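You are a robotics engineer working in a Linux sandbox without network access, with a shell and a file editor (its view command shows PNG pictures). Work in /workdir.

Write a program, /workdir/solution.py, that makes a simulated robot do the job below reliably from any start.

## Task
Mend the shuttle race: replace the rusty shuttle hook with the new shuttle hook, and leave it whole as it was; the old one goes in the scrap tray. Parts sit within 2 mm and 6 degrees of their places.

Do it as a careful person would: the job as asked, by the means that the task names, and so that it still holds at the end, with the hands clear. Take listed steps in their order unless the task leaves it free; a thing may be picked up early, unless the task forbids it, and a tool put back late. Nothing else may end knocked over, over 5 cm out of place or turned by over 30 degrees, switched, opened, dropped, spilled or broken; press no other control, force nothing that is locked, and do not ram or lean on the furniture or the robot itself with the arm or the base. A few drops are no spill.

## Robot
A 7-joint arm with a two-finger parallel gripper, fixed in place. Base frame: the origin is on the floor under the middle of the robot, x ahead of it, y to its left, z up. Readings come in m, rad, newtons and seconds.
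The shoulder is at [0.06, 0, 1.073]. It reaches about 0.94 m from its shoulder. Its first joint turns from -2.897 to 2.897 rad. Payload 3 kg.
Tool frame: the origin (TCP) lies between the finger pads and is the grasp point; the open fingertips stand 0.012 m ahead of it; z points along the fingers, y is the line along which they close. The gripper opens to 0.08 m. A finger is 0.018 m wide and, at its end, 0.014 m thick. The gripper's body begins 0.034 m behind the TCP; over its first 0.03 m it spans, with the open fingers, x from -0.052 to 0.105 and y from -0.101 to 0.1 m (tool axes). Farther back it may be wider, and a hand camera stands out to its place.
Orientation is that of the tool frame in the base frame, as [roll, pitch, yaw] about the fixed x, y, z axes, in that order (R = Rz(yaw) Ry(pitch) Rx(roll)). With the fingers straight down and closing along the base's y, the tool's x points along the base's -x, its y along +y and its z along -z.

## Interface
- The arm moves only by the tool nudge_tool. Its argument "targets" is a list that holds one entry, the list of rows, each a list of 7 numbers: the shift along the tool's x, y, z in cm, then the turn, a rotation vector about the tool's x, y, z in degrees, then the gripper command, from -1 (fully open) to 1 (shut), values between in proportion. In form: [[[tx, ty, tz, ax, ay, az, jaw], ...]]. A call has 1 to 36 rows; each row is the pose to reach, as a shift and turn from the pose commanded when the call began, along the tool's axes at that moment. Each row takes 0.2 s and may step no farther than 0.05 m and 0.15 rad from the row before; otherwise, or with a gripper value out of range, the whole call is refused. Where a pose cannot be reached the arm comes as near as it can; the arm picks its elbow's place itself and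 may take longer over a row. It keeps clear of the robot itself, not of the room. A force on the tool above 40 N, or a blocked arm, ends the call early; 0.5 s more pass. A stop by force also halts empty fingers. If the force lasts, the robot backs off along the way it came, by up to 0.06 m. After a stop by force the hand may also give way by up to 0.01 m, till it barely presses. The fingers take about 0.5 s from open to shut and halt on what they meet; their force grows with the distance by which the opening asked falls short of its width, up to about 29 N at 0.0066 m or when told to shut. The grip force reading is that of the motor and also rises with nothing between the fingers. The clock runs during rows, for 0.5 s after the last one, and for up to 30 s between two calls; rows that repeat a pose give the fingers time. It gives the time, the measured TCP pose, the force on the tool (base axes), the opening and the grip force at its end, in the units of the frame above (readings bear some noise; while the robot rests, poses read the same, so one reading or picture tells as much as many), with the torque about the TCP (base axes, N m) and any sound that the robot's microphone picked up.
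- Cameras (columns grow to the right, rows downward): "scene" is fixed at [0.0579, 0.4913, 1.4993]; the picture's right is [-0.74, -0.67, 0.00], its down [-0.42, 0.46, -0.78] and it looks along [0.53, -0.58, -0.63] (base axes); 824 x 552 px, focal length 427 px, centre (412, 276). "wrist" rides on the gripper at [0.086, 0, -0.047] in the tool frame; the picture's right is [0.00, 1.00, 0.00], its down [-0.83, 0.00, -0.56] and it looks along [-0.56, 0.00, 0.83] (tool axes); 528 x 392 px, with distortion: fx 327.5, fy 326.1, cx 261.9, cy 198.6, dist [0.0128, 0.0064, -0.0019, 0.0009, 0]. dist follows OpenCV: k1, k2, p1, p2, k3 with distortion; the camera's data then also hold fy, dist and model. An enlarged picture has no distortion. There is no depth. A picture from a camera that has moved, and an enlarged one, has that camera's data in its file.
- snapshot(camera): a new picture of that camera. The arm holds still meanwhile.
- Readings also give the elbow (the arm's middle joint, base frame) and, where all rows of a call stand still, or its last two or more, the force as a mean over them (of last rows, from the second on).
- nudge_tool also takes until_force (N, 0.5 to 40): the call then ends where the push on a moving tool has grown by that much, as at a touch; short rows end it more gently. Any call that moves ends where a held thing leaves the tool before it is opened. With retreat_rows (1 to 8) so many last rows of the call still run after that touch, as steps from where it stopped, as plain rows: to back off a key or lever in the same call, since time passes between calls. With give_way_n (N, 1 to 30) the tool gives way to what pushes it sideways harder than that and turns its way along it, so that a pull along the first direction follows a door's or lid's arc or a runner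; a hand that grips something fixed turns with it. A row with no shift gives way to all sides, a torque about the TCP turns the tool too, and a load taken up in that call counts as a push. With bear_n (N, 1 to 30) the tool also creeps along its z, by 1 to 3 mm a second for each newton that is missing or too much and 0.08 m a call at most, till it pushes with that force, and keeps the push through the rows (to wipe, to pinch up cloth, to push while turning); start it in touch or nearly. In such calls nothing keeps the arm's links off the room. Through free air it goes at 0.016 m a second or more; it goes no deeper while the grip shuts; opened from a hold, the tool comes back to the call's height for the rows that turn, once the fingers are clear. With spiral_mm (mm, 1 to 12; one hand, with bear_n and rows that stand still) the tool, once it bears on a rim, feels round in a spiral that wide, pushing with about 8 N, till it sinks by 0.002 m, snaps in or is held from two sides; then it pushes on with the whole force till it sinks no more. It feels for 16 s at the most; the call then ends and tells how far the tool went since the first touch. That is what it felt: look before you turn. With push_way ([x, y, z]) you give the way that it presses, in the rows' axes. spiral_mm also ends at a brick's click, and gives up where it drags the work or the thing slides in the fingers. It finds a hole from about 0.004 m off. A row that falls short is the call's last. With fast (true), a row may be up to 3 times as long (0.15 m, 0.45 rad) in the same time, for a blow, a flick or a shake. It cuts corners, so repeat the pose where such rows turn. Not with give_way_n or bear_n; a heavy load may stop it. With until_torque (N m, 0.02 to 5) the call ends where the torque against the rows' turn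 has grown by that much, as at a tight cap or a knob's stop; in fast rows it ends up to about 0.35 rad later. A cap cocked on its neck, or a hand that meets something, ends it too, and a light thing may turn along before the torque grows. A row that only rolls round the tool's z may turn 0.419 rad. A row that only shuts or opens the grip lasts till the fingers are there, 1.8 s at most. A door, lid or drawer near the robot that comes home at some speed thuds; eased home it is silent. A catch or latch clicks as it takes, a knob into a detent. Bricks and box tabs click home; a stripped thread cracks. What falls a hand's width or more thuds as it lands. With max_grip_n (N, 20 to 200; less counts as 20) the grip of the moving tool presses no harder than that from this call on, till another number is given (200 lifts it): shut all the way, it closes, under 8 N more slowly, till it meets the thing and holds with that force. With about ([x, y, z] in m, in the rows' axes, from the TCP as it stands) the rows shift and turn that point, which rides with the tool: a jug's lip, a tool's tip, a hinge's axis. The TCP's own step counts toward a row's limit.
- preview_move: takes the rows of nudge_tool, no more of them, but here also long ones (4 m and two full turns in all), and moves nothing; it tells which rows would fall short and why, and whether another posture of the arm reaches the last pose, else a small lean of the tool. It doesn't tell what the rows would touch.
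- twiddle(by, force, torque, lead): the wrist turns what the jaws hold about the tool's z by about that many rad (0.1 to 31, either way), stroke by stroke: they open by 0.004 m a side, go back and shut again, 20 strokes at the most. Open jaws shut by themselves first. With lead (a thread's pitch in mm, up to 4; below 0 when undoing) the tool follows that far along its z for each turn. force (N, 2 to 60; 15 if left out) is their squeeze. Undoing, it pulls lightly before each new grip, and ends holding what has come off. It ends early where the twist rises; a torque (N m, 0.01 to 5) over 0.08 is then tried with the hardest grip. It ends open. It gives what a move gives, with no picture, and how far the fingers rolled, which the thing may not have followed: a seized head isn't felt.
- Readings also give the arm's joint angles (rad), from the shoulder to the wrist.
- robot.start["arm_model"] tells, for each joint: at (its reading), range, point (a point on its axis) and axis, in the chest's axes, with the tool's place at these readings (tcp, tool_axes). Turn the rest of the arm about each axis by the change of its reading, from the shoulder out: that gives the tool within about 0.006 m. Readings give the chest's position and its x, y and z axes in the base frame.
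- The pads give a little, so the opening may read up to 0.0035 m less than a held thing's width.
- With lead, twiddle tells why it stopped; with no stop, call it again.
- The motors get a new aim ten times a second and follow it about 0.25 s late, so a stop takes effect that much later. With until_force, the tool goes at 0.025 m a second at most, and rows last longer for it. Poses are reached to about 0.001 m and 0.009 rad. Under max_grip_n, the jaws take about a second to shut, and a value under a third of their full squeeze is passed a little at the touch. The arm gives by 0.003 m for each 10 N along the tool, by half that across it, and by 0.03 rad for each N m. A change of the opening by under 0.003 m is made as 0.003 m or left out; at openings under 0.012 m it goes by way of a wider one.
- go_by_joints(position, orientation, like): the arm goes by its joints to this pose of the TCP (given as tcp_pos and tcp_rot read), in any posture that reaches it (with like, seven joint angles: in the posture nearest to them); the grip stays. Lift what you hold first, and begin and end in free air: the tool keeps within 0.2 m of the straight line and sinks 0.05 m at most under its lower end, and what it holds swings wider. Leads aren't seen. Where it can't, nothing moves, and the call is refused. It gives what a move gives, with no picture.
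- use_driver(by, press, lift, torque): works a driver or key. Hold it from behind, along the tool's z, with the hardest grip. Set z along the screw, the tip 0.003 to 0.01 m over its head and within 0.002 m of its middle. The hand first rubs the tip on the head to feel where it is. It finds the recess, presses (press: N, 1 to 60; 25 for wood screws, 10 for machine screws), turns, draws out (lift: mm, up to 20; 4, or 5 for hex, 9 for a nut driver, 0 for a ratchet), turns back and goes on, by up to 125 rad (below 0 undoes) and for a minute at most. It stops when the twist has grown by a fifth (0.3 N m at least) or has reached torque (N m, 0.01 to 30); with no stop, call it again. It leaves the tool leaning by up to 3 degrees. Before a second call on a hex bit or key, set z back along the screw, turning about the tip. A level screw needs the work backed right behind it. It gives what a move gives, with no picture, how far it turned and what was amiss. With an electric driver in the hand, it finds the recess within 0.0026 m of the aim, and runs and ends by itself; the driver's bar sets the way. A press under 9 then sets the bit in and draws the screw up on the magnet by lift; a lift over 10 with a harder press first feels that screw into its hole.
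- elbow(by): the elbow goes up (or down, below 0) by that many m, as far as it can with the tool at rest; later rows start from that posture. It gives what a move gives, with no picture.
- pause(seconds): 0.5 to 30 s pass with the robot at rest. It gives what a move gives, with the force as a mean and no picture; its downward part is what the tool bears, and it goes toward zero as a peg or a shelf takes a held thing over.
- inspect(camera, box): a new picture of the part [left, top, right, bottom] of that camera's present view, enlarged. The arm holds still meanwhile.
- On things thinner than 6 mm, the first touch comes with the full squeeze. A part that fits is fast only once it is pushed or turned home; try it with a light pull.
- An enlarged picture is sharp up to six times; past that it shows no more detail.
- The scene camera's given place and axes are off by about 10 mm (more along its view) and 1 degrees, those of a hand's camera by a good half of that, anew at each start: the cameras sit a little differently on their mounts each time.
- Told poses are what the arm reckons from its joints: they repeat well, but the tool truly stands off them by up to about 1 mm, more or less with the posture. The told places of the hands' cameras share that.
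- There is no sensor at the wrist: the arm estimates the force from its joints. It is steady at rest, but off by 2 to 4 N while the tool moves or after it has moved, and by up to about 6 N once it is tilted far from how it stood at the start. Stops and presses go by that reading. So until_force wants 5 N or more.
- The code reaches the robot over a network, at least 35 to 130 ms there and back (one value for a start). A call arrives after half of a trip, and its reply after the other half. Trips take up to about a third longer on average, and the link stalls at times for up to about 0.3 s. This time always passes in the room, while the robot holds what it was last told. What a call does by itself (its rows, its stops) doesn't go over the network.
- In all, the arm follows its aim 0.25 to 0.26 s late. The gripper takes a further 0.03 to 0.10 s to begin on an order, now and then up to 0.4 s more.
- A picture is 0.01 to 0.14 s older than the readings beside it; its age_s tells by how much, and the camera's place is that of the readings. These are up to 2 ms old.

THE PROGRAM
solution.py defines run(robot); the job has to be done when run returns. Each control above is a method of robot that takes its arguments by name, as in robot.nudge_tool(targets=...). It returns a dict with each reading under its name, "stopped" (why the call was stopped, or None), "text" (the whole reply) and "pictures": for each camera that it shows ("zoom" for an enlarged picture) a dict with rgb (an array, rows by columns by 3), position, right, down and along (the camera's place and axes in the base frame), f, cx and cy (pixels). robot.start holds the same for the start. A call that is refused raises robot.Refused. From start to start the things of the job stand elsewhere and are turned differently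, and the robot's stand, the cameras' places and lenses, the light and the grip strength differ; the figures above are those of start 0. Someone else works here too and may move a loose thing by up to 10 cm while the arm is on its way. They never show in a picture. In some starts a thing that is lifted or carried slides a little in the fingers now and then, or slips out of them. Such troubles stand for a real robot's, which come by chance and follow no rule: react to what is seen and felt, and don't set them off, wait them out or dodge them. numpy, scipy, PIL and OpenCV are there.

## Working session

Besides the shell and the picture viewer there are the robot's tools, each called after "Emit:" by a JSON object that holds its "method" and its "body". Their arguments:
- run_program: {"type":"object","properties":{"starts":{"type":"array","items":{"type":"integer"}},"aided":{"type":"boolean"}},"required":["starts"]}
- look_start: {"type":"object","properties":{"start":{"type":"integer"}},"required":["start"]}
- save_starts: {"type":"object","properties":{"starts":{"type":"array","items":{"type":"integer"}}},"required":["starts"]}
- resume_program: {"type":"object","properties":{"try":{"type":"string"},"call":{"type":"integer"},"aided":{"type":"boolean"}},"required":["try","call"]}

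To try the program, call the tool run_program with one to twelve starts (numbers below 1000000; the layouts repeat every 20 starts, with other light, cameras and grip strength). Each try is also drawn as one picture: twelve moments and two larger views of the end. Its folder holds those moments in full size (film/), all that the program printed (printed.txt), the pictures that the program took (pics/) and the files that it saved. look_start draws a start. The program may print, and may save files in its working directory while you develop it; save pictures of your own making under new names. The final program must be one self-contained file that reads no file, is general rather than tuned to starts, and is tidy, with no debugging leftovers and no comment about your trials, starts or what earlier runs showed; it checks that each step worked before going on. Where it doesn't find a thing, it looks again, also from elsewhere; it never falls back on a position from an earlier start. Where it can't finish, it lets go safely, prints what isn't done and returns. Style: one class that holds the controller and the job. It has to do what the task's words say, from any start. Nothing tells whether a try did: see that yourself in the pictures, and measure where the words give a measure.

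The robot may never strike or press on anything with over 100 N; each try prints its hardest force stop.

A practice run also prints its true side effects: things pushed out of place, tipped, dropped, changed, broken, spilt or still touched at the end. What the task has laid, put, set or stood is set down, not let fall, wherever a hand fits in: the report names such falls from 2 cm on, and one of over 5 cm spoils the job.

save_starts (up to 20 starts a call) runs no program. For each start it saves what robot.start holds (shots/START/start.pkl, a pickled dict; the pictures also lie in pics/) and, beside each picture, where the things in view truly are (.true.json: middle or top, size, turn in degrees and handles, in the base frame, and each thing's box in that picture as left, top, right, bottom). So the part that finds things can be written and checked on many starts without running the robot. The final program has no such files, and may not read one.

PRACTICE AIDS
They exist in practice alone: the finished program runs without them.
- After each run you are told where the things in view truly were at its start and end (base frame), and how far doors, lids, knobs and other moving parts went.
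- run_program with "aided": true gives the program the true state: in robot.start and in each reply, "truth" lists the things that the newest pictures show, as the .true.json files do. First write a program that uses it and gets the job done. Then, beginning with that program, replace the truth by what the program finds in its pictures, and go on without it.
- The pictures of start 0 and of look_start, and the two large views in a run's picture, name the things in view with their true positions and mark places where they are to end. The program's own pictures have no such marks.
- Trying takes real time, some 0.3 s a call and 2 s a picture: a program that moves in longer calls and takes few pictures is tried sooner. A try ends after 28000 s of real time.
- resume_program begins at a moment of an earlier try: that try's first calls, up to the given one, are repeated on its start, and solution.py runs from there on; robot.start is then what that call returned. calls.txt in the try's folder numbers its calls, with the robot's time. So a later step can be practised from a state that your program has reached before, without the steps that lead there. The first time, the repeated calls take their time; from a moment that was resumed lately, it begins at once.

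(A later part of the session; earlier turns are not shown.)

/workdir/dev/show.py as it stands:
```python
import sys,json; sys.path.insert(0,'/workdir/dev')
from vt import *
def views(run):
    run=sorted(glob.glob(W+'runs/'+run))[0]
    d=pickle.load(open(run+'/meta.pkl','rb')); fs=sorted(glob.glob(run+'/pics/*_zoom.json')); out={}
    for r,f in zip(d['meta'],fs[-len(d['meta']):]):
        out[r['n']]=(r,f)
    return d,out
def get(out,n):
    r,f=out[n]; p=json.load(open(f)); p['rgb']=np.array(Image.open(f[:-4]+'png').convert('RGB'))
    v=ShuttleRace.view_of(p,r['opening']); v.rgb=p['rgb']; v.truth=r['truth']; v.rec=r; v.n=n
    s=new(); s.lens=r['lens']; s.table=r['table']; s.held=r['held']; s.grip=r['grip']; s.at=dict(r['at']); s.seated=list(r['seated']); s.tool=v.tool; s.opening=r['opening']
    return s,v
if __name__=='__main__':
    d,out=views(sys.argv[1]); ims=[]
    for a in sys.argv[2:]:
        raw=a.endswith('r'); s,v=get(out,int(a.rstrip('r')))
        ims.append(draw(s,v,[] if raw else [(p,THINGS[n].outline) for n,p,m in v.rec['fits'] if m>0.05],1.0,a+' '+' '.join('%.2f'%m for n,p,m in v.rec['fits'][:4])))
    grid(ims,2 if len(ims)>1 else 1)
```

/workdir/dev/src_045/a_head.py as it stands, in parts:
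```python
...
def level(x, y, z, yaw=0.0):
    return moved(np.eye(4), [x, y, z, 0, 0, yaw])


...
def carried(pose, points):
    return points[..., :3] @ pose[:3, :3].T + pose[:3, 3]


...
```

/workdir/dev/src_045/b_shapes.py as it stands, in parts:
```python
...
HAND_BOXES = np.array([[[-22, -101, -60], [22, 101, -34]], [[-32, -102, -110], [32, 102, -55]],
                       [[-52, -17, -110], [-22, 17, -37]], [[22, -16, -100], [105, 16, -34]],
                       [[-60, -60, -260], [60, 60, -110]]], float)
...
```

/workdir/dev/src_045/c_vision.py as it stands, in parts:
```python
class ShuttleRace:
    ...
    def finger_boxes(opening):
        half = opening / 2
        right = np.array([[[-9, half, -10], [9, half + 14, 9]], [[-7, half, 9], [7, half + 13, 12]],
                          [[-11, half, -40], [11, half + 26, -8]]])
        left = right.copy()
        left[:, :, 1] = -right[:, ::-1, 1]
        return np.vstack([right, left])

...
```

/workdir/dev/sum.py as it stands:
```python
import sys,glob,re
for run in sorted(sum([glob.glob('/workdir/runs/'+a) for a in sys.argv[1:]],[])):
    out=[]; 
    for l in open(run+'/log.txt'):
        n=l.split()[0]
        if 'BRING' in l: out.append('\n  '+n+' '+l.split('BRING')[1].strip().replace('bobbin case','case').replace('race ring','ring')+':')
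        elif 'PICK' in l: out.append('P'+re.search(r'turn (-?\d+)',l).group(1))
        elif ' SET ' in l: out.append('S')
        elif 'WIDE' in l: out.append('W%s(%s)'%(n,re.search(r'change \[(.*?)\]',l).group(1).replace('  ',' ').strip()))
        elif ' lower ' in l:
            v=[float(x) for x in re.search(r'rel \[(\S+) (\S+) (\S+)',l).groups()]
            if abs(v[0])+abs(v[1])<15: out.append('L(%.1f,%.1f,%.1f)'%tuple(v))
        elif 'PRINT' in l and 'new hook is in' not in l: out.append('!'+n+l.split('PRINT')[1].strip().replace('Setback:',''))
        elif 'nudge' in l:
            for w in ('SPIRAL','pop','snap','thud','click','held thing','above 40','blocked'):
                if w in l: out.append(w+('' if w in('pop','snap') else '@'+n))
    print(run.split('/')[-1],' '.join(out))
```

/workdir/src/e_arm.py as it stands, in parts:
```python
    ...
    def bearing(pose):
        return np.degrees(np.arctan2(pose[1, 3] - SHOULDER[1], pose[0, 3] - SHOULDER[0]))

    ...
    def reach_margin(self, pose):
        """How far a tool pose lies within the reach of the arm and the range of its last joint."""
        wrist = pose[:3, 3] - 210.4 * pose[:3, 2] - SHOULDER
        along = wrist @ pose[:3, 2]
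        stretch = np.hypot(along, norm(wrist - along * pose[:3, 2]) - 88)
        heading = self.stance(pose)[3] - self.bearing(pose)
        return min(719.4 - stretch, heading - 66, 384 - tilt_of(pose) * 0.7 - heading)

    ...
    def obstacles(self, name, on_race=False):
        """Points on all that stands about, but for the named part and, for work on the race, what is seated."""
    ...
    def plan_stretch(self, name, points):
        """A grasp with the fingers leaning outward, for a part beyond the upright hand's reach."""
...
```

Emit:
{"method": "run_program", "body": {"starts": [209,210,211,212,213,214,215,216,217,218,219,220], "aided": true}}

```text
start 209: the program ran to its end; ended at 341 s after 279 calls; force stops 0; side effects: none; picture: runs/046_start209/film.png
truly, at the start (base frame, m): race block middle [0.18, 0.781, 0.804], turned 111.0 degrees; new shuttle hook middle [0.213, 0.649, 0.784], turned 177.0 degrees; race ring middle [0.18, 0.781, 0.816], turned 111.0 degrees; bobbin case middle [0.168, 0.776, 0.823], turned 111.0 degrees; rusty shuttle hook middle [0.176, 0.779, 0.82], turned 111.0 degrees; race scrap top [0.11, 0.583, 0.781], turned 90.0 degrees; thread spool middle [-0.054, 0.568, 0.809], turned -9.0 degrees; thread spool middle [-0.006, 0.616, 0.809], turned -88.0 degrees; thread spool middle [-0.054, 0.616, 0.809], turned -171.0 degrees; scrap tray middle [0.11, 0.583, 0.787], turned 90.0 degrees; thread spool middle [-0.006, 0.664, 0.809], turned -136.0 degrees; lid middle [-0.17, 0.565, 0.844], turned -90.0 degrees; thread spool middle [-0.054, 0.664, 0.809], turned -127.0 degrees; spool rack middle [-0.03, 0.64, 0.798], turned -90.0 degrees; thread spool middle [-0.006, 0.712, 0.809], turned 18.0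 degrees; small jar middle [-0.17, 0.565, 0.811], turned -90.0 degrees
truly, at the end (base frame, m): race block middle [0.18, 0.781, 0.804], turned 111.0 degrees; new shuttle hook middle [0.175, 0.779, 0.82], turned 111.0 degrees; race ring middle [0.18, 0.781, 0.816], turned 111.0 degrees; bobbin case middle [0.168, 0.776, 0.823], turned 111.0 degrees; rusty shuttle hook middle [0.106, 0.581, 0.788], turned 111.0 degrees; race scrap top [0.11, 0.583, 0.781], turned 90.0 degrees; scrap tray middle [0.11, 0.583, 0.787], turned 90.0 degrees; thread spool middle [-0.006, 0.616, 0.809], turned -88.0 degrees; thread spool middle [-0.006, 0.664, 0.809], turned -136.0 degrees; thread spool middle [-0.054, 0.568, 0.809], turned -9.0 degrees; thread spool middle [-0.054, 0.616, 0.809], turned -171.0 degrees; thread spool middle [-0.006, 0.712, 0.809], turned 18.0 degrees; thread spool middle [-0.054, 0.664, 0.809], turned -127.0 degrees; spool rack middle [-0.03, 0.64, 0.798], turned -90.0 degrees; thread spool middle [-0.054, 0.712, 0.809], turned 135.0 degrees; lid middle [-0.17, 0.565, 0.844], turned -90.0 degrees
Setback: the new hook slipped out of the fingers.
Setback: the new hook slipped out of the fingers.
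The new hook is in, the race is whole again and the rusty hook lies in the scrap tray.
calls 279 pics 78 robot s 341 real s 416

start 210: the program ran to its end; ended at 270 s after 202 calls; force stops 0; side effects: none; picture: runs/046_start210/film.png
truly, at the start (base frame, m): race block middle [0.118, 0.777, 0.804], turned 128.0 degrees; new shuttle hook middle [0.16, 0.593, 0.784], turned -98.0 degrees; race ring middle [0.118, 0.777, 0.816], turned 128.0 degrees; bobbin case middle [0.108, 0.769, 0.823], turned 128.0 degrees; rusty shuttle hook middle [0.115, 0.774, 0.82], turned 128.0 degrees; race scrap top [0.06, 0.583, 0.781], turned 90.0 degrees; scrap tray middle [0.06, 0.583, 0.787], turned 90.0 degrees
truly, at the end (base frame, m): race block middle [0.118, 0.777, 0.804], turned 128.0 degrees; new shuttle hook middle [0.115, 0.774, 0.82], turned 128.0 degrees; race ring middle [0.118, 0.777, 0.816], turned 129.0 degrees; bobbin case middle [0.108, 0.769, 0.823], turned 128.0 degrees; rusty shuttle hook middle [0.055, 0.578, 0.788], turned 129.0 degrees; race scrap top [0.06, 0.583, 0.781], turned 90.0 degrees; scrap tray middle [0.06, 0.583, 0.787], turned 90.0 degrees; thread spool middle [-0.056, 0.616, 0.809], turned -88.0 degrees; thread spool middle [-0.056, 0.664, 0.809], turned -136.0 degrees; thread spool middle [-0.056, 0.712, 0.809], turned 18.0 degrees; thread spool middle [-0.104, 0.568, 0.809], turned -9.0 degrees; thread spool middle [-0.104, 0.616, 0.809], turned -171.0 degrees; thread spool middle [-0.104, 0.664, 0.809], turned -127.0 degrees; spool rack middle [-0.08, 0.64, 0.798], turned -90.0 degrees; thread spool middle [-0.104, 0.712, 0.809], turned 135.0 degrees; tailor's chalk middle [-0.069, 0.83, 0.778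], turned -70.0 degrees
The new hook is in, the race is whole again and the rusty hook lies in the scrap tray.
calls 202 pics 50 robot s 270 real s 337

start 211: the program ran to its end; ended at 243 s after 192 calls; force stops 0; side effects: none; picture: runs/046_start211/film.png
truly, at the start (base frame, m): race block middle [0.118, 0.701, 0.804], turned 93.0 degrees; new shuttle hook middle [0.253, 0.655, 0.784], turned -87.0 degrees; race ring middle [0.118, 0.701, 0.816], turned 93.0 degrees; bobbin case middle [0.106, 0.7, 0.823], turned 93.0 degrees; rusty shuttle hook middle [0.114, 0.7, 0.82], turned 93.0 degrees; race scrap top [0.151, 0.547, 0.781], turned -31.0 degrees; thread spool middle [-0.006, 0.566, 0.809], turned -88.0 degrees; thread spool middle [-0.054, 0.518, 0.809], turned -9.0 degrees; scrap tray middle [0.151, 0.547, 0.787], turned -31.0 degrees; thread spool middle [-0.054, 0.566, 0.809], turned -171.0 degrees; thread spool middle [-0.006, 0.614, 0.809], turned -136.0 degrees; thread spool middle [-0.054, 0.614, 0.809], turned -127.0 degrees; lid middle [-0.17, 0.515, 0.844], turned -90.0 degrees; spool rack middle [-0.03, 0.59, 0.798], turned -90.0 degrees; thread spool middle [-0.006, 0.662, 0.809], turned 18.0 degrees; thread spool middle [-0.054, 0.662, 0.809], turned 135.0 degrees
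truly, at the end (base frame, m): race block middle [0.118, 0.7, 0.804], turned 93.0 degrees; new shuttle hook middle [0.115, 0.7, 0.82], turned 94.0 degrees; race ring middle [0.118, 0.7, 0.816], turned 93.0 degrees; bobbin case middle [0.106, 0.7, 0.823], turned 94.0 degrees; rusty shuttle hook middle [0.146, 0.545, 0.788], turned 94.0 degrees; race scrap top [0.151, 0.547, 0.781], turned -31.0 degrees; scrap tray middle [0.151, 0.547, 0.787], turned -31.0 degrees; thread spool middle [-0.006, 0.566, 0.809], turned -88.0 degrees; thread spool middle [-0.006, 0.614, 0.809], turned -136.0 degrees; thread spool middle [-0.054, 0.518, 0.809], turned -9.0 degrees; thread spool middle [-0.054, 0.566, 0.809], turned -171.0 degrees; thread spool middle [-0.006, 0.662, 0.809], turned 18.0 degrees; thread spool middle [-0.054, 0.614, 0.809], turned -127.0 degrees; spool rack middle [-0.03, 0.59, 0.798], turned -90.0 degrees; thread spool middle [-0.054, 0.662, 0.809], turned 135.0 degrees; lid middle [-0.17, 0.515, 0.844], turned -90.0 degrees
The new hook is in, the race is whole again and the rusty hook lies in the scrap tray.
calls 192 pics 49 robot s 243 real s 316

start 212: the program ran to its end; ended at 263 s after 216 calls; force stops 0; side effects: none; picture: runs/046_start212/film.png
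truly, at the start (base frame, m): race block middle [0.199, 0.78, 0.804], turned 82.0 degrees; new shuttle hook middle [0.212, 0.616, 0.784], turned 93.0 degrees; race ring middle [0.199, 0.78, 0.816], turned 82.0 degrees; bobbin case middle [0.187, 0.782, 0.823], turned 82.0 degrees; rusty shuttle hook middle [0.195, 0.78, 0.82], turned 82.0 degrees; race scrap top [0.09, 0.653, 0.781], turned -80.0 degrees; lid middle [-0.17, 0.565, 0.844], turned -90.0 degrees; thread spool middle [-0.054, 0.568, 0.809], turned -9.0 degrees; thread spool middle [-0.054, 0.616, 0.809], turned -171.0 degrees; thread spool middle [-0.006, 0.616, 0.809], turned -88.0 degrees; small jar middle [-0.17, 0.565, 0.811], turned -90.0 degrees; thread spool middle [-0.054, 0.664, 0.809], turned -127.0 degrees; thread spool middle [-0.006, 0.664, 0.809], turned -136.0 degrees; spool rack middle [-0.03, 0.64, 0.798], turned -90.0 degrees; thread spool middle [-0.054, 0.712, 0.809], turned 135.0 degrees; thread spool middle [-0.006, 0.712, 0.809], turned 18.0 degrees
truly, at the end (base frame, m): race block middle [0.199, 0.78, 0.804], turned 82.0 degrees; new shuttle hook middle [0.195, 0.78, 0.82], turned 82.0 degrees; race ring middle [0.199, 0.78, 0.816], turned 80.0 degrees; bobbin case middle [0.187, 0.781, 0.823], turned 83.0 degrees; rusty shuttle hook middle [0.085, 0.652, 0.788], turned 82.0 degrees; race scrap top [0.09, 0.653, 0.781], turned -80.0 degrees; thread spool middle [-0.006, 0.616, 0.809], turned -88.0 degrees; scrap tray middle [0.09, 0.653, 0.787], turned -80.0 degrees; thread spool middle [-0.006, 0.664, 0.809], turned -136.0 degrees; thread spool middle [-0.054, 0.568, 0.809], turned -9.0 degrees; thread spool middle [-0.054, 0.616, 0.809], turned -171.0 degrees; thread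 spool middle [-0.006, 0.712, 0.809], turned 18.0 degrees; thread spool middle [-0.054, 0.664, 0.809], turned -127.0 degrees; spool rack middle [-0.03, 0.64, 0.798], turned -90.0 degrees; thread spool middle [-0.054, 0.712, 0.809], turned 135.0 degrees; lid middle [-0.17, 0.565, 0.844], turned -90.0 degrees
The new hook is in, the race is whole again and the rusty hook lies in the scrap tray.
calls 216 pics 57 robot s 263 real s 345

start 213: the program ran to its end; ended at 260 s after 204 calls; force stops 0; side effects: none; picture: runs/046_start213/film.png
truly, at the start (base frame, m): race block middle [0.16, 0.791, 0.804], turned 117.0 degrees; new shuttle hook middle [0.214, 0.6, 0.784], turned 69.0 degrees; race ring middle [0.16, 0.791, 0.816], turned 117.0 degrees; bobbin case middle [0.148, 0.785, 0.823], turned 117.0 degrees; rusty shuttle hook middle [0.156, 0.789, 0.82], turned 117.0 degrees; race scrap top [0.121, 0.613, 0.781], turned 75.0 degrees; scrap tray middle [0.121, 0.613, 0.787], turned 75.0 degrees
truly, at the end (base frame, m): race block middle [0.16, 0.791, 0.804], turned 117.0 degrees; new shuttle hook middle [0.155, 0.789, 0.82], turned 117.0 degrees; race ring middle [0.16, 0.791, 0.816], turned 117.0 degrees; bobbin case middle [0.149, 0.785, 0.823], turned 117.0 degrees; rusty shuttle hook middle [0.117, 0.61, 0.788], turned 117.0 degrees; race scrap top [0.121, 0.613, 0.781], turned 75.0 degrees; scrap tray middle [0.121, 0.613, 0.787], turned 75.0 degrees; thread spool middle [-0.006, 0.616, 0.809], turned -88.0 degrees; thread spool middle [-0.006, 0.664, 0.809], turned -136.0 degrees; thread spool middle [-0.006, 0.712, 0.809], turned 18.0 degrees; thread spool middle [-0.054, 0.568, 0.809], turned -9.0 degrees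; thread spool middle [-0.054, 0.616, 0.809], turned -171.0 degrees; thread spool middle [-0.054, 0.664, 0.809], turned -127.0 degrees; spool rack middle [-0.03, 0.64, 0.798], turned -90.0 degrees; thread spool middle [-0.054, 0.712, 0.809], turned 135.0 degrees; tailor's chalk middle [-0.019, 0.83, 0.778], turned -70.0 degrees
The new hook is in, the race is whole again and the rusty hook lies in the scrap tray.
calls 204 pics 53 robot s 260 real s 330

start 214: the program ran to its end; ended at 276 s after 210 calls; force stops 0; side effects: none; picture: runs/046_start214/film.png
truly, at the start (base frame, m): race block middle [0.132, 0.75, 0.804], turned 76.0 degrees; new shuttle hook middle [0.176, 0.637, 0.784], turned 123.0 degrees; race ring middle [0.132, 0.75, 0.816], turned 76.0 degrees; bobbin case middle [0.12, 0.753, 0.823], turned 76.0 degrees; rusty shuttle hook middle [0.128, 0.751, 0.82], turned 76.0 degrees; race scrap top [0.044, 0.604, 0.781], turned -4.0 degrees; lid middle [-0.22, 0.515, 0.844], turned -90.0 degrees; small jar middle [-0.22, 0.515, 0.811], turned -90.0 degrees; thread spool middle [-0.104, 0.518, 0.809], turned -9.0 degrees; thread spool middle [-0.104, 0.566, 0.809], turned -171.0 degrees; button middle [-0.23, 0.588, 0.777], turned -40.0 degrees; button middle [-0.194, 0.587, 0.777], turned -87.0 degrees; thread spool middle [-0.056, 0.566, 0.809], turned -88.0 degrees; thread spool middle [-0.104, 0.614, 0.809], turned -127.0 degrees; button middle [-0.232, 0.625, 0.777], turned -67.0 degrees; button middle [-0.192, 0.621, 0.777], turned -76.0 degrees
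truly, at the end (base frame, m): race block middle [0.132, 0.749, 0.804], turned 76.0 degrees; new shuttle hook middle [0.127, 0.751, 0.82], turned 77.0 degrees; race ring middle [0.132, 0.749, 0.816], turned 76.0 degrees; bobbin case middle [0.12, 0.753, 0.823], turned 76.0 degrees; rusty shuttle hook middle [0.04, 0.606, 0.788], turned 75.0 degrees; race scrap top [0.044, 0.604, 0.781], turned -4.0 degrees; thread spool middle [-0.056, 0.566, 0.809], turned -88.0 degrees; scrap tray middle [0.044, 0.604, 0.787], turned -4.0 degrees; thread spool middle [-0.056, 0.614, 0.809], turned -136.0 degrees; thread spool middle [-0.104, 0.518, 0.809], turned -9.0 degrees; thread spool middle [-0.104, 0.566, 0.809], turned -171.0 degrees; thread spool middle [-0.056, 0.662, 0.809], turned 18.0 degrees; thread spool middle [-0.104, 0.614, 0.809], turned -127.0 degrees; spool rack middle [-0.08, 0.59, 0.798], turned -90.0 degrees; thread spool middle [-0.104, 0.662, 0.809], turned 135.0 degrees; button middle [-0.194, 0.587, 0.777], turned -87.0 degrees
The new hook is in, the race is whole again and the rusty hook lies in the scrap tray.
calls 210 pics 51 robot s 276 real s 346

start 215: the program ran to its end; ended at 281 s after 221 calls; force stops 0; side effects: none; picture: runs/046_start215/film.png
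truly, at the start (base frame, m): race block middle [0.843, -0.1, 0.804], turned -2.0 degrees; new shuttle hook middle [0.718, -0.108, 0.784], turned -41.0 degrees; race ring middle [0.843, -0.1, 0.816], turned -2.0 degrees; bobbin case middle [0.843, -0.087, 0.823], turned -2.0 degrees; race scrap top [0.683, -0.01, 0.781], turned 0.0 degrees
truly, at the end (base frame, m): race block middle [0.843, -0.1, 0.804], turned -2.0 degrees; new shuttle hook middle [0.842, -0.096, 0.82], turned -1.0 degrees; race ring middle [0.843, -0.1, 0.816], turned -2.0 degrees; bobbin case middle [0.843, -0.087, 0.823], turned -1.0 degrees; rusty shuttle hook middle [0.684, -0.005, 0.788], turned -2.0 degrees; race scrap top [0.683, -0.01, 0.781], turned 0.0 degrees; scrap tray middle [0.683, -0.01, 0.787], turned 0.0 degrees; thread spool middle [0.716, 0.106, 0.809], turned -178.0 degrees; thread spool middle [0.764, 0.106, 0.809], turned 134.0 degrees; thread spool middle [0.668, 0.154, 0.809], turned -99.0 degrees; thread spool middle [0.716, 0.154, 0.809], turned 99.0 degrees; thread spool middle [0.812, 0.106, 0.809], turned -72.0 degrees; thread spool middle [0.764, 0.154, 0.809], turned 143.0 degrees; spool rack middle [0.74, 0.13, 0.798], turned 180.0 degrees; thread spool middle [0.812, 0.154, 0.809], turned 45.0 degrees; lid middle [0.665, 0.27, 0.844], turned -180.0 degrees
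The new hook is in, the race is whole again and the rusty hook lies in the scrap tray.
calls 221 pics 56 robot s 281 real s 363

start 216: the program ran to its end; ended at 306 s after 243 calls; force stops 0; side effects: none; picture: runs/046_start216/film.png
truly, at the start (base frame, m): race block middle [0.165, 0.777, 0.804], turned 83.0 degrees; new shuttle hook middle [0.069, 0.716, 0.784], turned 24.0 degrees; race ring middle [0.165, 0.777, 0.816], turned 83.0 degrees; bobbin case middle [0.153, 0.778, 0.823], turned 83.0 degrees; rusty shuttle hook middle [0.161, 0.777, 0.82], turned 83.0 degrees; race scrap top [0.115, 0.612, 0.781], turned -166.0 degrees; lid middle [-0.17, 0.615, 0.844], turned -90.0 degrees; small jar middle [-0.17, 0.615, 0.811], turned -90.0 degrees; thread spool middle [-0.054, 0.618, 0.809], turned -9.0 degrees; thread spool middle [-0.054, 0.666, 0.809], turned -171.0 degrees; button middle [-0.18, 0.688, 0.777], turned -40.0 degrees; button middle [-0.144, 0.687, 0.777], turned -87.0 degrees; thread spool middle [-0.006, 0.666, 0.809], turned -88.0 degrees
truly, at the end (base frame, m): race block middle [0.165, 0.776, 0.804], turned 83.0 degrees; new shuttle hook middle [0.161, 0.776, 0.82], turned 84.0 degrees; race ring middle [0.165, 0.776, 0.816], turned 80.0 degrees; bobbin case middle [0.153, 0.778, 0.823], turned 83.0 degrees; rusty shuttle hook middle [0.109, 0.612, 0.788], turned 84.0 degrees; race scrap top [0.115, 0.612, 0.781], turned -166.0 degrees; scrap tray middle [0.115, 0.612, 0.787], turned -166.0 degrees; thread spool middle [-0.006, 0.666, 0.809], turned -88.0 degrees; thread spool middle [-0.006, 0.714, 0.809], turned -136.0 degrees; thread spool middle [-0.054, 0.618, 0.809], turned -9.0 degrees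; thread spool middle [-0.006, 0.762, 0.809], turned 18.0 degrees; thread spool middle [-0.054, 0.666, 0.809], turned -171.0 degrees; thread spool middle [-0.054, 0.714, 0.809], turned -127.0 degrees; spool rack middle [-0.03, 0.69, 0.798], turned -90.0 degrees; thread spool middle [-0.054, 0.762, 0.809], turned 135.0 degrees; lid middle [-0.17, 0.615, 0.844], turned -90.0 degrees
Setback: the fingers missed the race ring.
The new hook is in, the race is whole again and the rusty hook lies in the scrap tray.
calls 243 pics 62 robot s 306 real s 385

start 217: the program ran to its end; ended at 252 s after 195 calls; force stops 0; side effects: none; picture: runs/046_start217/film.png
truly, at the start (base frame, m): race block middle [0.082, 0.78, 0.804], turned 43.0 degrees; new shuttle hook middle [0.112, 0.657, 0.784], turned -113.0 degrees; race ring middle [0.082, 0.78, 0.816], turned 43.0 degrees; bobbin case middle [0.073, 0.789, 0.823], turned 43.0 degrees; rusty shuttle hook middle [0.079, 0.783, 0.82], turned 43.0 degrees; race scrap top [0.01, 0.583, 0.781], turned 90.0 degrees; thread spool middle [-0.154, 0.568, 0.809], turned -9.0 degrees; scrap tray middle [0.01, 0.583, 0.787], turned 90.0 degrees; thread spool middle [-0.106, 0.616, 0.809], turned -88.0 degrees; thread spool middle [-0.154, 0.616, 0.809], turned -171.0 degrees; lid middle [-0.27, 0.565, 0.844], turned -90.0 degrees; thread spool middle [-0.106, 0.664, 0.809], turned -136.0 degrees; spool rack middle [-0.13, 0.64, 0.798], turned -90.0 degrees; thread spool middle [-0.154, 0.664, 0.809], turned -127.0 degrees; small jar middle [-0.27, 0.565, 0.811], turned -90.0 degrees; thread spool middle [-0.106, 0.712, 0.809], turned 18.0 degrees
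truly, at the end (base frame, m): race block middle [0.082, 0.78, 0.804], turned 43.0 degrees; new shuttle hook middle [0.078, 0.784, 0.82], turned 43.0 degrees; race ring middle [0.082, 0.78, 0.816], turned 43.0 degrees; bobbin case middle [0.073, 0.789, 0.823], turned 43.0 degrees; rusty shuttle hook middle [0.006, 0.584, 0.788], turned 44.0 degrees; race scrap top [0.01, 0.583, 0.781], turned 90.0 degrees; scrap tray middle [0.01, 0.583, 0.787], turned 90.0 degrees; thread spool middle [-0.106, 0.616, 0.809], turned -88.0 degrees; thread spool middle [-0.106, 0.664, 0.809], turned -136.0 degrees; thread spool middle [-0.154, 0.568, 0.809], turned -9.0 degrees; thread spool middle [-0.154, 0.616, 0.809], turned -171.0 degrees; thread spool middle [-0.106, 0.712, 0.809], turned 18.0 degrees; thread spool middle [-0.154, 0.664, 0.809], turned -127.0 degrees; spool rack middle [-0.13, 0.64, 0.798], turned -90.0 degrees; thread spool middle [-0.154, 0.712, 0.809], turned 135.0 degrees; lid middle [-0.27, 0.565, 0.844], turned -90.0 degrees
The new hook is in, the race is whole again and the rusty hook lies in the scrap tray.
calls 195 pics 51 robot s 252 real s 324

start 218: the program ran to its end; ended at 244 s after 195 calls; force stops 0; side effects: none; picture: runs/046_start218/film.png
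truly, at the start (base frame, m): race block middle [0.216, 0.69, 0.804], turned 61.0 degrees; new shuttle hook middle [0.276, 0.562, 0.784], turned 93.0 degrees; race ring middle [0.216, 0.69, 0.816], turned 61.0 degrees; bobbin case middle [0.205, 0.696, 0.823], turned 61.0 degrees; rusty shuttle hook middle [0.212, 0.692, 0.82], turned 61.0 degrees; race scrap top [0.16, 0.533, 0.781], turned 90.0 degrees; thread spool middle [-0.004, 0.518, 0.809], turned -9.0 degrees; thread spool middle [0.044, 0.566, 0.809], turned -88.0 degrees; thread spool middle [-0.004, 0.566, 0.809], turned -171.0 degrees; lid middle [-0.12, 0.515, 0.844], turned -90.0 degrees; thread spool middle [0.044, 0.614, 0.809], turned -136.0 degrees; thread spool middle [-0.004, 0.614, 0.809], turned -127.0 degrees; scrap tray middle [0.16, 0.533, 0.787], turned 90.0 degrees; spool rack middle [0.02, 0.59, 0.798], turned -90.0 degrees; thread spool middle [0.044, 0.662, 0.809], turned 18.0 degrees; thread spool middle [-0.004, 0.662, 0.809], turned 135.0 degrees
truly, at the end (base frame, m): race block middle [0.216, 0.69, 0.804], turned 61.0 degrees; new shuttle hook middle [0.212, 0.692, 0.82], turned 62.0 degrees; race ring middle [0.216, 0.69, 0.816], turned 63.0 degrees; bobbin case middle [0.205, 0.696, 0.823], turned 60.0 degrees; rusty shuttle hook middle [0.154, 0.535, 0.788], turned 61.0 degrees; race scrap top [0.16, 0.533, 0.781], turned 90.0 degrees; scrap tray middle [0.16, 0.533, 0.787], turned 90.0 degrees; thread spool middle [0.044, 0.566, 0.809], turned -88.0 degrees; thread spool middle [0.044, 0.614, 0.809], turned -136.0 degrees; thread spool middle [-0.004, 0.518, 0.809], turned -9.0 degrees; thread spool middle [0.044, 0.662, 0.809], turned 18.0 degrees; thread spool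 middle [-0.004, 0.566, 0.809], turned -171.0 degrees; thread spool middle [-0.004, 0.614, 0.809], turned -127.0 degrees; spool rack middle [0.02, 0.59, 0.798], turned -90.0 degrees; thread spool middle [-0.004, 0.662, 0.809], turned 135.0 degrees; lid middle [-0.12, 0.515, 0.844], turned -90.0 degrees
The new hook is in, the race is whole again and the rusty hook lies in the scrap tray.
calls 195 pics 50 robot s 244 real s 313

start 219: the program ran to its end; ended at 235 s after 202 calls; force stops 0; side effects: none; picture: runs/046_start219/film.png
truly, at the start (base frame, m): race block middle [0.55, 0.579, 0.804], turned 40.0 degrees; new shuttle hook middle [0.58, 0.423, 0.784], turned 126.0 degrees; race ring middle [0.55, 0.579, 0.816], turned 40.0 degrees; bobbin case middle [0.542, 0.589, 0.823], turned 40.0 degrees; race scrap top [0.449, 0.484, 0.781], turned 112.0 degrees; scrap tray middle [0.449, 0.484, 0.787], turned 112.0 degrees; thread spool middle [0.361, 0.581, 0.809], turned -133.0 degrees; thread spool middle [0.293, 0.581, 0.809], turned -54.0 degrees
truly, at the end (base frame, m): race block middle [0.55, 0.579, 0.804], turned 40.0 degrees; new shuttle hook middle [0.548, 0.583, 0.82], turned 41.0 degrees; race ring middle [0.55, 0.579, 0.816], turned 39.0 degrees; bobbin case middle [0.542, 0.589, 0.823], turned 40.0 degrees; rusty shuttle hook middle [0.445, 0.488, 0.788], turned 30.0 degrees; race scrap top [0.449, 0.484, 0.781], turned 112.0 degrees; scrap tray middle [0.449, 0.484, 0.787], turned 112.0 degrees; thread spool middle [0.361, 0.581, 0.809], turned -133.0 degrees; thread spool middle [0.394, 0.615, 0.809], turned 179.0 degrees; thread spool middle [0.293, 0.581, 0.809], turned -54.0 degrees; thread spool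 middle [0.327, 0.615, 0.809], turned 144.0 degrees; thread spool middle [0.428, 0.649, 0.809], turned -27.0 degrees; thread spool middle [0.36, 0.649, 0.809], turned -172.0 degrees; spool rack middle [0.361, 0.615, 0.798], turned -135.0 degrees; thread spool middle [0.394, 0.683, 0.809], turned 90.0 degrees; lid middle [0.208, 0.661, 0.844], turned -135.0 degrees
The new hook is in, the race is whole again and the rusty hook lies in the scrap tray.
calls 202 pics 53 robot s 235 real s 310

start 220: the program ran to its end; ended at 326 s after 238 calls; force stops 0; side effects: none; picture: runs/046_start220/film.png
truly, at the start (base frame, m): race block middle [0.713, 0.443, 0.804], turned 74.0 degrees; new shuttle hook middle [0.785, 0.524, 0.784], turned 152.0 degrees; race ring middle [0.713, 0.443, 0.816], turned 74.0 degrees; bobbin case middle [0.701, 0.446, 0.823], turned 74.0 degrees; race scrap top [0.636, 0.325, 0.781], turned -72.0 degrees; lid middle [0.35, 0.591, 0.844], turned -135.0 degrees; small jar middle [0.35, 0.591, 0.811], turned -135.0 degrees; thread spool middle [0.434, 0.511, 0.809], turned -54.0 degrees; thread spool middle [0.468, 0.545, 0.809], turned 144.0 degrees; thread spool middle [0.502, 0.511, 0.809], turned -133.0 degrees; thread spool middle [0.502, 0.579, 0.809], turned -172.0 degrees; button middle [0.42, 0.623, 0.777], turned -132.0 degrees; button middle [0.395, 0.649, 0.777], turned -85.0 degrees; thread spool middle [0.536, 0.545, 0.809], turned 179.0 degrees; spool rack middle [0.502, 0.545, 0.798], turned -135.0 degrees; button middle [0.444, 0.646, 0.777], turned -121.0 degrees
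truly, at the end (base frame, m): race block middle [0.713, 0.443, 0.804], turned 74.0 degrees; new shuttle hook middle [0.709, 0.444, 0.82], turned 73.0 degrees; race ring middle [0.713, 0.443, 0.816], turned 74.0 degrees; bobbin case middle [0.701, 0.446, 0.823], turned 73.0 degrees; rusty shuttle hook middle [0.626, 0.323, 0.788], turned 74.0 degrees; race scrap top [0.636, 0.325, 0.781], turned -72.0 degrees; thread spool middle [0.502, 0.511, 0.809], turned -133.0 degrees; thread spool middle [0.536, 0.545, 0.809], turned 179.0 degrees; scrap tray middle [0.636, 0.325, 0.787], turned -72.0 degrees; thread spool middle [0.57, 0.579, 0.809], turned -27.0 degrees; thread spool middle [0.468, 0.545, 0.809], turned 144.0 degrees; thread spool middle [0.434, 0.511, 0.809], turned -54.0 degrees; thread spool middle [0.502, 0.579, 0.809], turned -172.0 degrees; spool rack middle [0.502, 0.545, 0.798], turned -135.0 degrees; thread spool middle [0.536, 0.612, 0.809], turned 90.0 degrees; lid middle [0.35, 0.591, 0.844], turned -135.0 degrees
Setback: the fingers met something over the new hook.
Setback: the fingers met something over the new hook.
The new hook is in, the race is whole again and the rusty hook lies in the scrap tray.
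calls 238 pics 60 robot s 326 real s 391
```

```bash
cd /workdir; python3 dev/sum.py '046_start209' '046_start216' '046_start220' | cut -c1-260; grep -v "spot.* \(40\|55\|10\|15\|240\) \[" runs/046_start220/log.txt | awk '/BRING new hook/{f=1} /BRING race ring race/{f=0} f' | grep -v "look \[" | cut -c1-190 | head -70
```

```text
046_start209 
  23 case mat: P-12 pop S 
  41 bobbin mat: P-18 S 
  59 ring mat: P-30 pop S 
  78 rusty hook tray: P-0 S 
  97 new hook race: P-0 held thing@105 !105 the new hook slipped out of the fingers. P-20 held thing@122 !122 the new hook slipped out of the fingers. P-140 W142(-0.13 -0.02 0.08) L(0.4,-1.1,4.8) W150(-1.12 -0.01 0.4) L(0.3,-0.2,4.1) L(0.3,-1.2,4.3) L(-0.6,0.4
  201 ring race: P-30 L(0.4,-0.4,1.2) snap 
  230 bobbin race: P-18 L(0.4,0.1,-0.5) 
  254 case race: P-12 L(0.7,0.0,0.9) snap
046_start216 
  27 case mat: P-12 pop S 
  45 bobbin mat: P-18 S 
  64 ring mat: P-30 pop S 
  84 rusty hook tray: P-0 S 
  103 new hook race: P50 L(0.2,-0.8,2.9) W119(-1.7 -0.1  0.12) S P20 L(-0.3,-1.0,-0.2) 
  146 ring race: P-30 !153 the fingers missed the race ring. P30 L(0.3,0.1,1.5) snap 
  188 bobbin race: P18 L(-0.6,0.2,-0.4) 
  211 case race: P-12 L(0.1,0.8,10.2) SPIRAL@232 snap
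046_start220 
  23 case mat: P-12 pop S 
  42 bobbin mat: P-18 S 
  60 ring mat: P30 pop S 
  79 rusty hook tray: P-0 S 
  98 new hook race: P-52 !102 the fingers met something over the new hook. P-52 !115 the fingers met something over the new hook. P-51 S P50 L(0.6,-1.1,0.3) 
  163 ring race: P30 L(0.2,0.0,0.9) snap 
  192 bobbin race: P-18 L(0.3,-0.4,-0.1) 
  211 case race: P-12 L(0.3,-0.3,0.9) snap
 98 114.6 BRING new hook race
 99 117.5    nudge 9 [ 125.79 -217.32   -1.94    4.64   41.9   -11.73    0.55]  -> [780.4 523.7 863.4] F [2.4, 1.1, 1.7] w 17.6  
100 117.5  spot 100 new hook 20 [787.8 528.0 775.8 y153.2 t0.0] m 0.71  TRUE [787.0 527.7 777.0 y152.0 t0]
100 117.5 PICK new hook [784.9 527.4 798.0 y11.0 t44.0] turn -52 room -2.0 reach 2.2
101 119.3    nudge 4 [-29.2   -3.35  39.16   3.47   2.3   -4.01   0.55]  -> [785.3 527.4 816.3] F [2.7, -0.3, 2.6] w 17.6  
102 121.0    nudge 5 [-13.13  -0.05  12.24   0.08  -0.4   -0.05   0.55] feel -> [783.5 528.3 802.5] F [3.5, 3.0, 1.3] w 17.6 stopped in row 5: the force on the tool changed by as much as was
102 121.0 PRINT Setback: the fingers met something over the new hook.
102 121.0 RECOVER new hook
103 123.0    nudge 7 [ 42.74  -0.03 -44.07  -0.    -0.     0.     0.55]  -> [784.  527.9 863.5] F [3.4, 1.6, -1.0] w 17.6  
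104 124.3    nudge 2 [ 0.  0.  0.  0.  0.  0. -1.]  -> [784.1 527.9 863.6] F [3.4, 1.6, -0.9] w 80.0  
105 129.7    nudge 24 [  54.98   94.13 -226.31  -46.29  -18.44  129.9    -1.  ]  -> [ 686.9  412.8 1064.7] F [2.4, 1.1, -0.8] w 80.0  
106 130.9    nudge 3 [ 17.72   0.22 -25.84  -2.77   3.84  16.84  -1.  ]  -> [ 674.6  397.7 1089.7] F [-0.3, 1.7, 2.1] w 80.0  
108 133.3    nudge 6 [ 95.71 130.64   0.79   0.18  -0.02   0.21  -1.  ]  -> [ 518.7  442.1 1088.4] F [2.9, 2.1, -1.1] w 80.0  
110 141.8    nudge 24 [-236.69  -85.81  207.33   48.46    8.75 -130.39   -1.  ]  -> [759.2 518.2 881.8] F [3.3, 2.4, 0.7] w 80.0  
111 142.9    nudge 2 [  3.15  -6.91  26.4    0.57   3.03 -11.23  -1.  ]  -> [778.7 526.1 863.4] F [1.6, 1.3, 1.7] w 80.0  
112 142.9  spot 112 new hook 20 [787.8 528.4 777.3 y152.5 t0.0] m 0.80  TRUE [787.0 527.7 777.0 y152.0 t0]
112 142.9 PICK new hook [784.9 527.8 799.4 y11.0 t44.0] turn -52 room -0.5 reach 2.2
113 144.7    nudge 2 [0.   0.   0.   0.   0.   0.   0.55]  -> [778.6 526.2 863.6] F [1.6, 1.3, 1.7] w 18.4  
114 146.2    nudge 4 [-27.57  -0.74  39.49   3.53   2.    -3.88   0.55]  -> [784.3 527.7 815.3] F [2.1, 2.1, 0.6] w 18.4  
115 147.9    nudge 4 [-10.69   0.17  11.22  -0.06  -0.    -0.15   0.55] feel -> [784.9 527.  803.4] F [3.7, 1.6, 0.5] w 18.4 stopped in row 4: the force on the tool changed by as much as was
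115 147.9 PRINT Setback: the fingers met something over the new hook.
115 147.9 RECOVER new hook
116 149.9    nudge 7 [ 41.83  -0.07 -43.75  -0.    -0.    -0.     0.55]  -> [784.1 528.2 863.4] F [3.1, -0.2, -0.3] w 18.4  
117 151.3    nudge 2 [ 0.  0.  0.  0.  0.  0. -1.]  -> [784.3 528.2 863.6] F [3.2, -0.4, 0.0] w 79.8  
118 156.7    nudge 24 [  19.32   -0.91 -259.67  -45.98  -18.34  129.94   -1.  ]  -> [ 621.3  496.3 1064.1] F [1.1, 2.0, -1.3] w 79.8  
119 157.8    nudge 3 [ 12.76  13.08 -26.99  -2.91   4.1   16.94  -1.  ]  -> [ 601.   493.3 1089. ] F [1.9, 2.4, -1.2] w 79.8  
121 160.1    nudge 6 [  96.13 -130.19   -1.02    0.17    0.08    0.07   -1.  ]  -> [ 604.2  331.8 1090.5] F [-0.4, 2.8, 1.1] w 79.8  
123 168.3    nudge 24 [-215.11   35.67  186.52   38.19   -5.68 -135.19   -1.  ]  -> [753.2 490.  903. ] F [3.1, 0.7, 0.1] w 79.8  
124 169.9    nudge 5 [  5.21 -25.25  54.21   1.77   5.99 -28.91  -1.  ]  -> [782.  525.8 864.8] F [2.9, 0.6, -0.3] w 79.8  
125 169.9  spot 125 new hook 20 [787.8 528.5 777.4 y151.9 t0.0] m 0.78  TRUE [787.0 527.7 777.0 y152.0 t0]
126 171.8    nudge 4 [ 1.71 -0.77  2.52 -9.5   8.14 11.48 -1.  ]  -> [784.3 528.5 863.9] F [1.6, 2.7, -0.4] w 79.8  
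127 171.8  spot 127 new hook 20 [787.7 528.4 777.8 y152.4 t0.0] m 0.83  TRUE [787.0 527.7 777.0 y152.0 t0]
127 171.8 PICK new hook [784.7 527.8 800.0 y11.0 t44.0] turn -51 room -0.2 reach 2.5
128 173.6    nudge 2 [0.   0.   0.   0.   0.   0.   0.55]  -> [784.1 528.6 864.2] F [2.3, 3.0, -1.0] w 17.8  
129 175.3    nudge 4 [-33.43   0.95  34.15  -0.04  -0.29   0.14   0.55]  -> [784.3 526.9 816.2] F [2.3, 1.8, 1.6] w 17.8  
130 176.7    nudge 4 [-10.91  -0.62  11.43  -0.23   0.17  -0.15   0.55] feel -> [783.9 527.8 801.7] F [5.4, 2.9, 4.9] w 17.8  
131 178.1    nudge 2 [0. 0. 0. 0. 0. 0. 1.]  -> [783.6 528.  801.3] F [4.5, 2.7, 3.6] w 3.8  
132 178.1  hold 132  new hook grip [-13.36  -0.16  19.19] change [ 0.23 -0.16 -0.37] [-0.    0.    0.52] m 0.79 [787.5 528.9 778.3 y152.0 t0.4] TRUE [787.0 528.7 777.0 y152.0 t0]
133 179.9    nudge 6 [ 5.88  0.04 -6.14  0.    0.    0.    1.  ]  -> [784.4 527.9 808.6] F [3.3, 1.5, 1.0] w 3.8  
134 183.1    nudge 13 [ 50.22   0.29 -52.     0.     0.     0.     1.  ]  -> [783.9 528.  880.7] F [2.3, 2.1, -0.2] w 3.8  
135 184.3    nudge 1 [ 0.21  0.   -0.21  0.   -0.   -0.    1.  ]  -> [783.9 528.  880.7] F [2.5, 2.2, -0.2] w 3.8  
136 189.7    nudge 24 [-45.6   89.05 -43.95 -31.74 -42.28 137.1    1.  ]  -> [738.9 428.3 881.8] F [2.9, 2.9, -0.2] w 3.8  
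137 194.1    nudge 19 [ 78.8  -12.49 -33.19 -15.35  34.92 111.07   1.  ]  -> [702.2 349.7 880.4] F [0.7, 2.6, -1.3] w 3.8  
138 194.8    nudge 1 [-12.58   0.24  12.79   0.04  -0.45   0.01   1.  ]  -> [702.7 349.7 863.7] F [2.0, 1.6, 0.1] w 3.8  
139 194.8  hold 139  new hook grip [-13.37  -0.08  19.17] change [-0.01  0.09 -0.02] [-0.    0.18 -0.17] m 0.78 [701.0 353.2 839.8 y-91.4 t0.3] TRUE [700.8 353.1 839.0 y-91.0 t0]
139 194.8 SET new hook [701.0 353.0 777.0 y-91.6 t0.0] room 9.1 reach 31.8
140 195.9    nudge 2 [-19.23  -0.35  20.    -0.27   0.05  -0.08   1.  ]  -> [702.4 349.6 834.6] F [1.2, 1.9, -1.3] w 3.8  
141 197.8    nudge 7 [-20.65  -0.09  21.82   0.28  -0.06  -0.07   1.  ] feel -> [702.7 350.  805.1] F [1.2, 1.3, -0.7] w 3.8  
142 199.4    nudge 4 [-3.47 -0.05  3.65  0.    0.    0.    1.  ] feel -> [702.5 350.1 801.2] F [0.8, 0.9, 2.0] w 3.8  
142 199.4  lower new hook True rel [-88.7 -14.7 -35.4 y-164.7 t0.1]
143 200.5    nudge 2 [0.   0.   0.   0.   0.   0.   0.55]  -> [702.5 350.  800.3] F [1.0, 1.0, -0.2] w 17.8  
144 202.5    nudge 7 [ 44.15   0.63 -46.17   0.    -0.    -0.     0.55]  -> [702.9 349.9 863.7] F [2.4, -0.3, -2.6] w 17.8  
145 206.9    nudge 19 [  2.    -0.05   3.62  38.79 -30.85 -95.77   0.55]  -> [700.8 353.1 862.6] F [-0.3, 3.2, -0.7] w 17.8  
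146 206.9  spot 146 new hook 20 [699.8 352.3 777.4 y-91.3 t0.0] m 0.79  TRUE [700.8 353.1 777.0 y-91.0 t0]
146 206.9 PICK new hook [699.8 352.3 796.4 y-131.3 t0.0] turn 50 room 10.9 reach 73.6
147 208.7    nudge 4 [ 1.39  0.08 49.5   0.01 -0.31 -0.06  0.55]  -> [699.6 352.2 813. ] F [1.1, 2.5, 0.6] w 17.8  
148 210.3    nudge 5 [ 0.35 -0.04 16.14  0.08  0.16 -0.06  0.55] feel -> [699.8 351.4 797.4] F [1.0, 3.6, 0.8] w 17.8  
149 211.8    nudge 2 [0. 0. 0. 0. 0. 0. 1.]  -> [699.6 351.4 797.1] F [0.9, 2.9, 0.8] w 3.5  
150 211.8  hold 150  new hook grip [-0.18 -0.02 19.45] change [-0.23 -0.02 -0.02] [-0.    0.01  0.37] m 0.78 [700.3 352.2 777.4 y-91.6 t0.0] TRUE [700.8 353.1 777.0 y-91.0 t0]
151 213.7    nudge 6 [-0.02  0.02 -8.5   0.    0.    0.    1.  ]  -> [699.1 351.5 805.4] F [0.6, 1.0, 0.2] w 3.5  
152 216.1    nudge 9 [ -0.16   0.09 -53.38   0.     0.     0.     1.  ]  -> [699.2 351.6 858.1] F [2.2, 1.0, -1.1] w 3.5  
153 216.8    nudge 1 [-0.    0.   -0.68  0.    0.   -0.    1.  ]  -> [699.1 351.8 859.8] F [2.3, 0.5, -1.3] w 3.5  
154 222.2    nudge 24 [ -65.46   42.95    1.02   -0.28    0.32 -141.47    1.  ]  -> [709.7 429.7 858.5] F [2.1, -0.3, -2.1] w 3.8  
155 223.6    nudge 4 [  4.36 -11.97  -0.51   0.19   0.09 -23.64   1.  ]  -> [712.  442.1 858.3] F [2.2, -0.6, 0.2] w 3.8  
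156 223.6  hold 156  new hook grip [-0.17 -0.   19.93] change [0.01 0.01 0.48] [-0.    0.13  1.37] m 0.71 [712.4 442.3 838.5 y72.0 t0.2] TRUE [711.0 441.6 837.0 y71.0 t2]
156 223.6  spot 156 block 20 [713.7 443.0 777.2 y74.1 t0.0] m 0.66 rel [0.9 -1.3 0.1 y0.6 t0.0] TRUE [713.0 443.0 777.0 y74.0 t0]
157 225.2    nudge 4 [ 1.95  0.61 17.32 -0.22 -0.02 -2.09  1.  ] feel -> [714.4 442.7 842.2] F [1.1, -1.1, 0.9] w 3.8  
158 225.2  hold 158  new hook grip [-0.33  0.   20.25] change [-0.16  0.01  0.32] [-0.    0.51  1.4 ] m 0.67 [714.4 442.8 821.5 y72.7 t0.7] TRUE [713.0 441.8 820.0 y73.0 t2]
159 227.3    nudge 7 [ 0.01 -0.04  9.26  0.    0.    0.    1.  ] feel -> [714.7 443.2 834.1] F [0.8, 0.7, 4.7] w 3.8  
159 227.3  lower new hook True rel [0.6 -1.1 0.3 y-1.3 t0.8]
```

```bash
cd /workdir/dev; cat vt.py | head -30; cat > q.py <<'E'
from show import *
d,out=views('046_start220'); s,v=get(out,100); s.tall=d['tall']; s.mat=d['mat']
name='new hook'; s.at[name]=level(787,527.7,777,152); s.table=777
pts=s.obstacles(name); t=s.plan_stretch(name,pts); print(t.round(2), s.bearing(t), s.reach_margin(t))
p=carried(inv(t),pts); boxes=np.vstack([HAND_BOXES,s.finger_boxes(18)])
outside=np.maximum(boxes[:,None,0]-p,p-boxes[:,None,1]); dd=norm(np.maximum(outside,0),axis=-1)+np.minimum(outside.max(-1),0)
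for b in range(len(boxes)):
    k=dd[b].argmin(); print(b,dd[b,k].round(1),p[k].round(1),carried(inv(s.at['block']),pts[k]).round(1))
E
python3 q.py; cd ..; python3 dev/show.py 046_start220 100r 132r
```

```text
import pickle,glob,sys,os,time
W='/workdir/'
def source(parts=None):
    return ''.join(open(f).read() for f in sorted(glob.glob(W+'src/*.py')))
exec(source())
from PIL import Image
np.set_printoptions(precision=2,suppress=True,linewidth=170)
def load(f):
    d=pickle.load(open(sorted(glob.glob(W+'runs/'+f))[0],'rb')); v=ShuttleRace.view_of(d['pic'],d['w']*1000); v.truth=d['truth']; v.rgb=d['pic']['rgb']; v.name=f; return v
def new():
    s=ShuttleRace.__new__(ShuttleRace); s.lens=inv(MOUNT); return s
def tpose(v,n,z=None):
    t=v.truth[n]; c=np.array(t['centre'])*1000; T=level(c[0],c[1],t['foot_top_z'][0]*1000 if z is None else z,t['yaw'])
    return T@level(0,-4.2 if 'hook' in n else -12.3 if 'case' in n else 0,0)
def draw(s,v,items,k=1.0,text=''):
    im=cv2.resize(v.rgb,None,fx=k,fy=k,interpolation=cv2.INTER_CUBIC)
    for pose,o in items:
        sh=s.unhidden(v,pose,o)
        for (u,w),b in zip(s.pixels(v,s.to_camera(v,pose),o),sh):
            cv2.circle(im,(int(((u+.5)*k-.5)*16),int(((w+.5)*k-.5)*16)),12,(255,0,0) if b else (255,255,0),-1,cv2.LINE_AA,4)
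    cv2.putText(im,text,(4,14),0,0.45,(255,255,0),1); return im
def grid(ims,cols,f='dev/a.png',w=None):
    H=max(i.shape[0] for i in ims); Wd=max(i.shape[1] for i in ims); out=[]
    for i in ims:
        c=np.zeros((H,Wd,3),np.uint8); c[:i.shape[0],:i.shape[1]]=i; out.append(c)
    while len(out)%cols: out.append(np.zeros_like(out[0]))
    im=Image.fromarray(np.vstack([np.hstack(out[i:i+cols]) for i in range(0,len(out),cols)]))
    if w: im=im.resize((w,im.height*w//im.width),Image.LANCZOS)
    im.save(W+f)
def xyz(T): return np.array([*T[:3,3],yaw_of(T)])
[[  0.68   0.51   0.53 784.43]
 [  0.41  -0.86   0.32 526.16]
 [  0.62   0.    -0.79 798.71]
 [  0.     0.     0.     1.  ]] 35.991117278276505 2.4167321343718413
0 11.0 [-30.6  22.4 -27.1] [ 55.  -33.1  24. ]
1 17.6 [-49.6  33.8 -63.5] [ 19.7 -16.2  41. ]
2 -2.7 [-47.6  -0.3 -39.7] [54.7 -2.  23.5]
3 44.9 [138.7 -22.4  -5. ] [193.7 -99.1 110.8]
4 16.8 [ -74.4    5.7 -101.3] [ 7.  33.4 55.5]
5 22.1 [-25.6  29.4 -23.2] [ 55.  -42.5  24. ]
6 37.9 [-25.6  29.4 -23.2] [ 55.  -42.5  24. ]
7 14.6 [-25.6  29.4 -23.2] [ 55.  -42.5  24. ]
8 41.8 [-30.6  22.4 -27.1] [ 55.  -33.1  24. ]
9 53.3 [-28.4  26.3 -24.8] [ 54.7 -38.   23.5]
10 34.4 [-40.6   8.5 -34.9] [ 55.  -14.2  24. ]
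```

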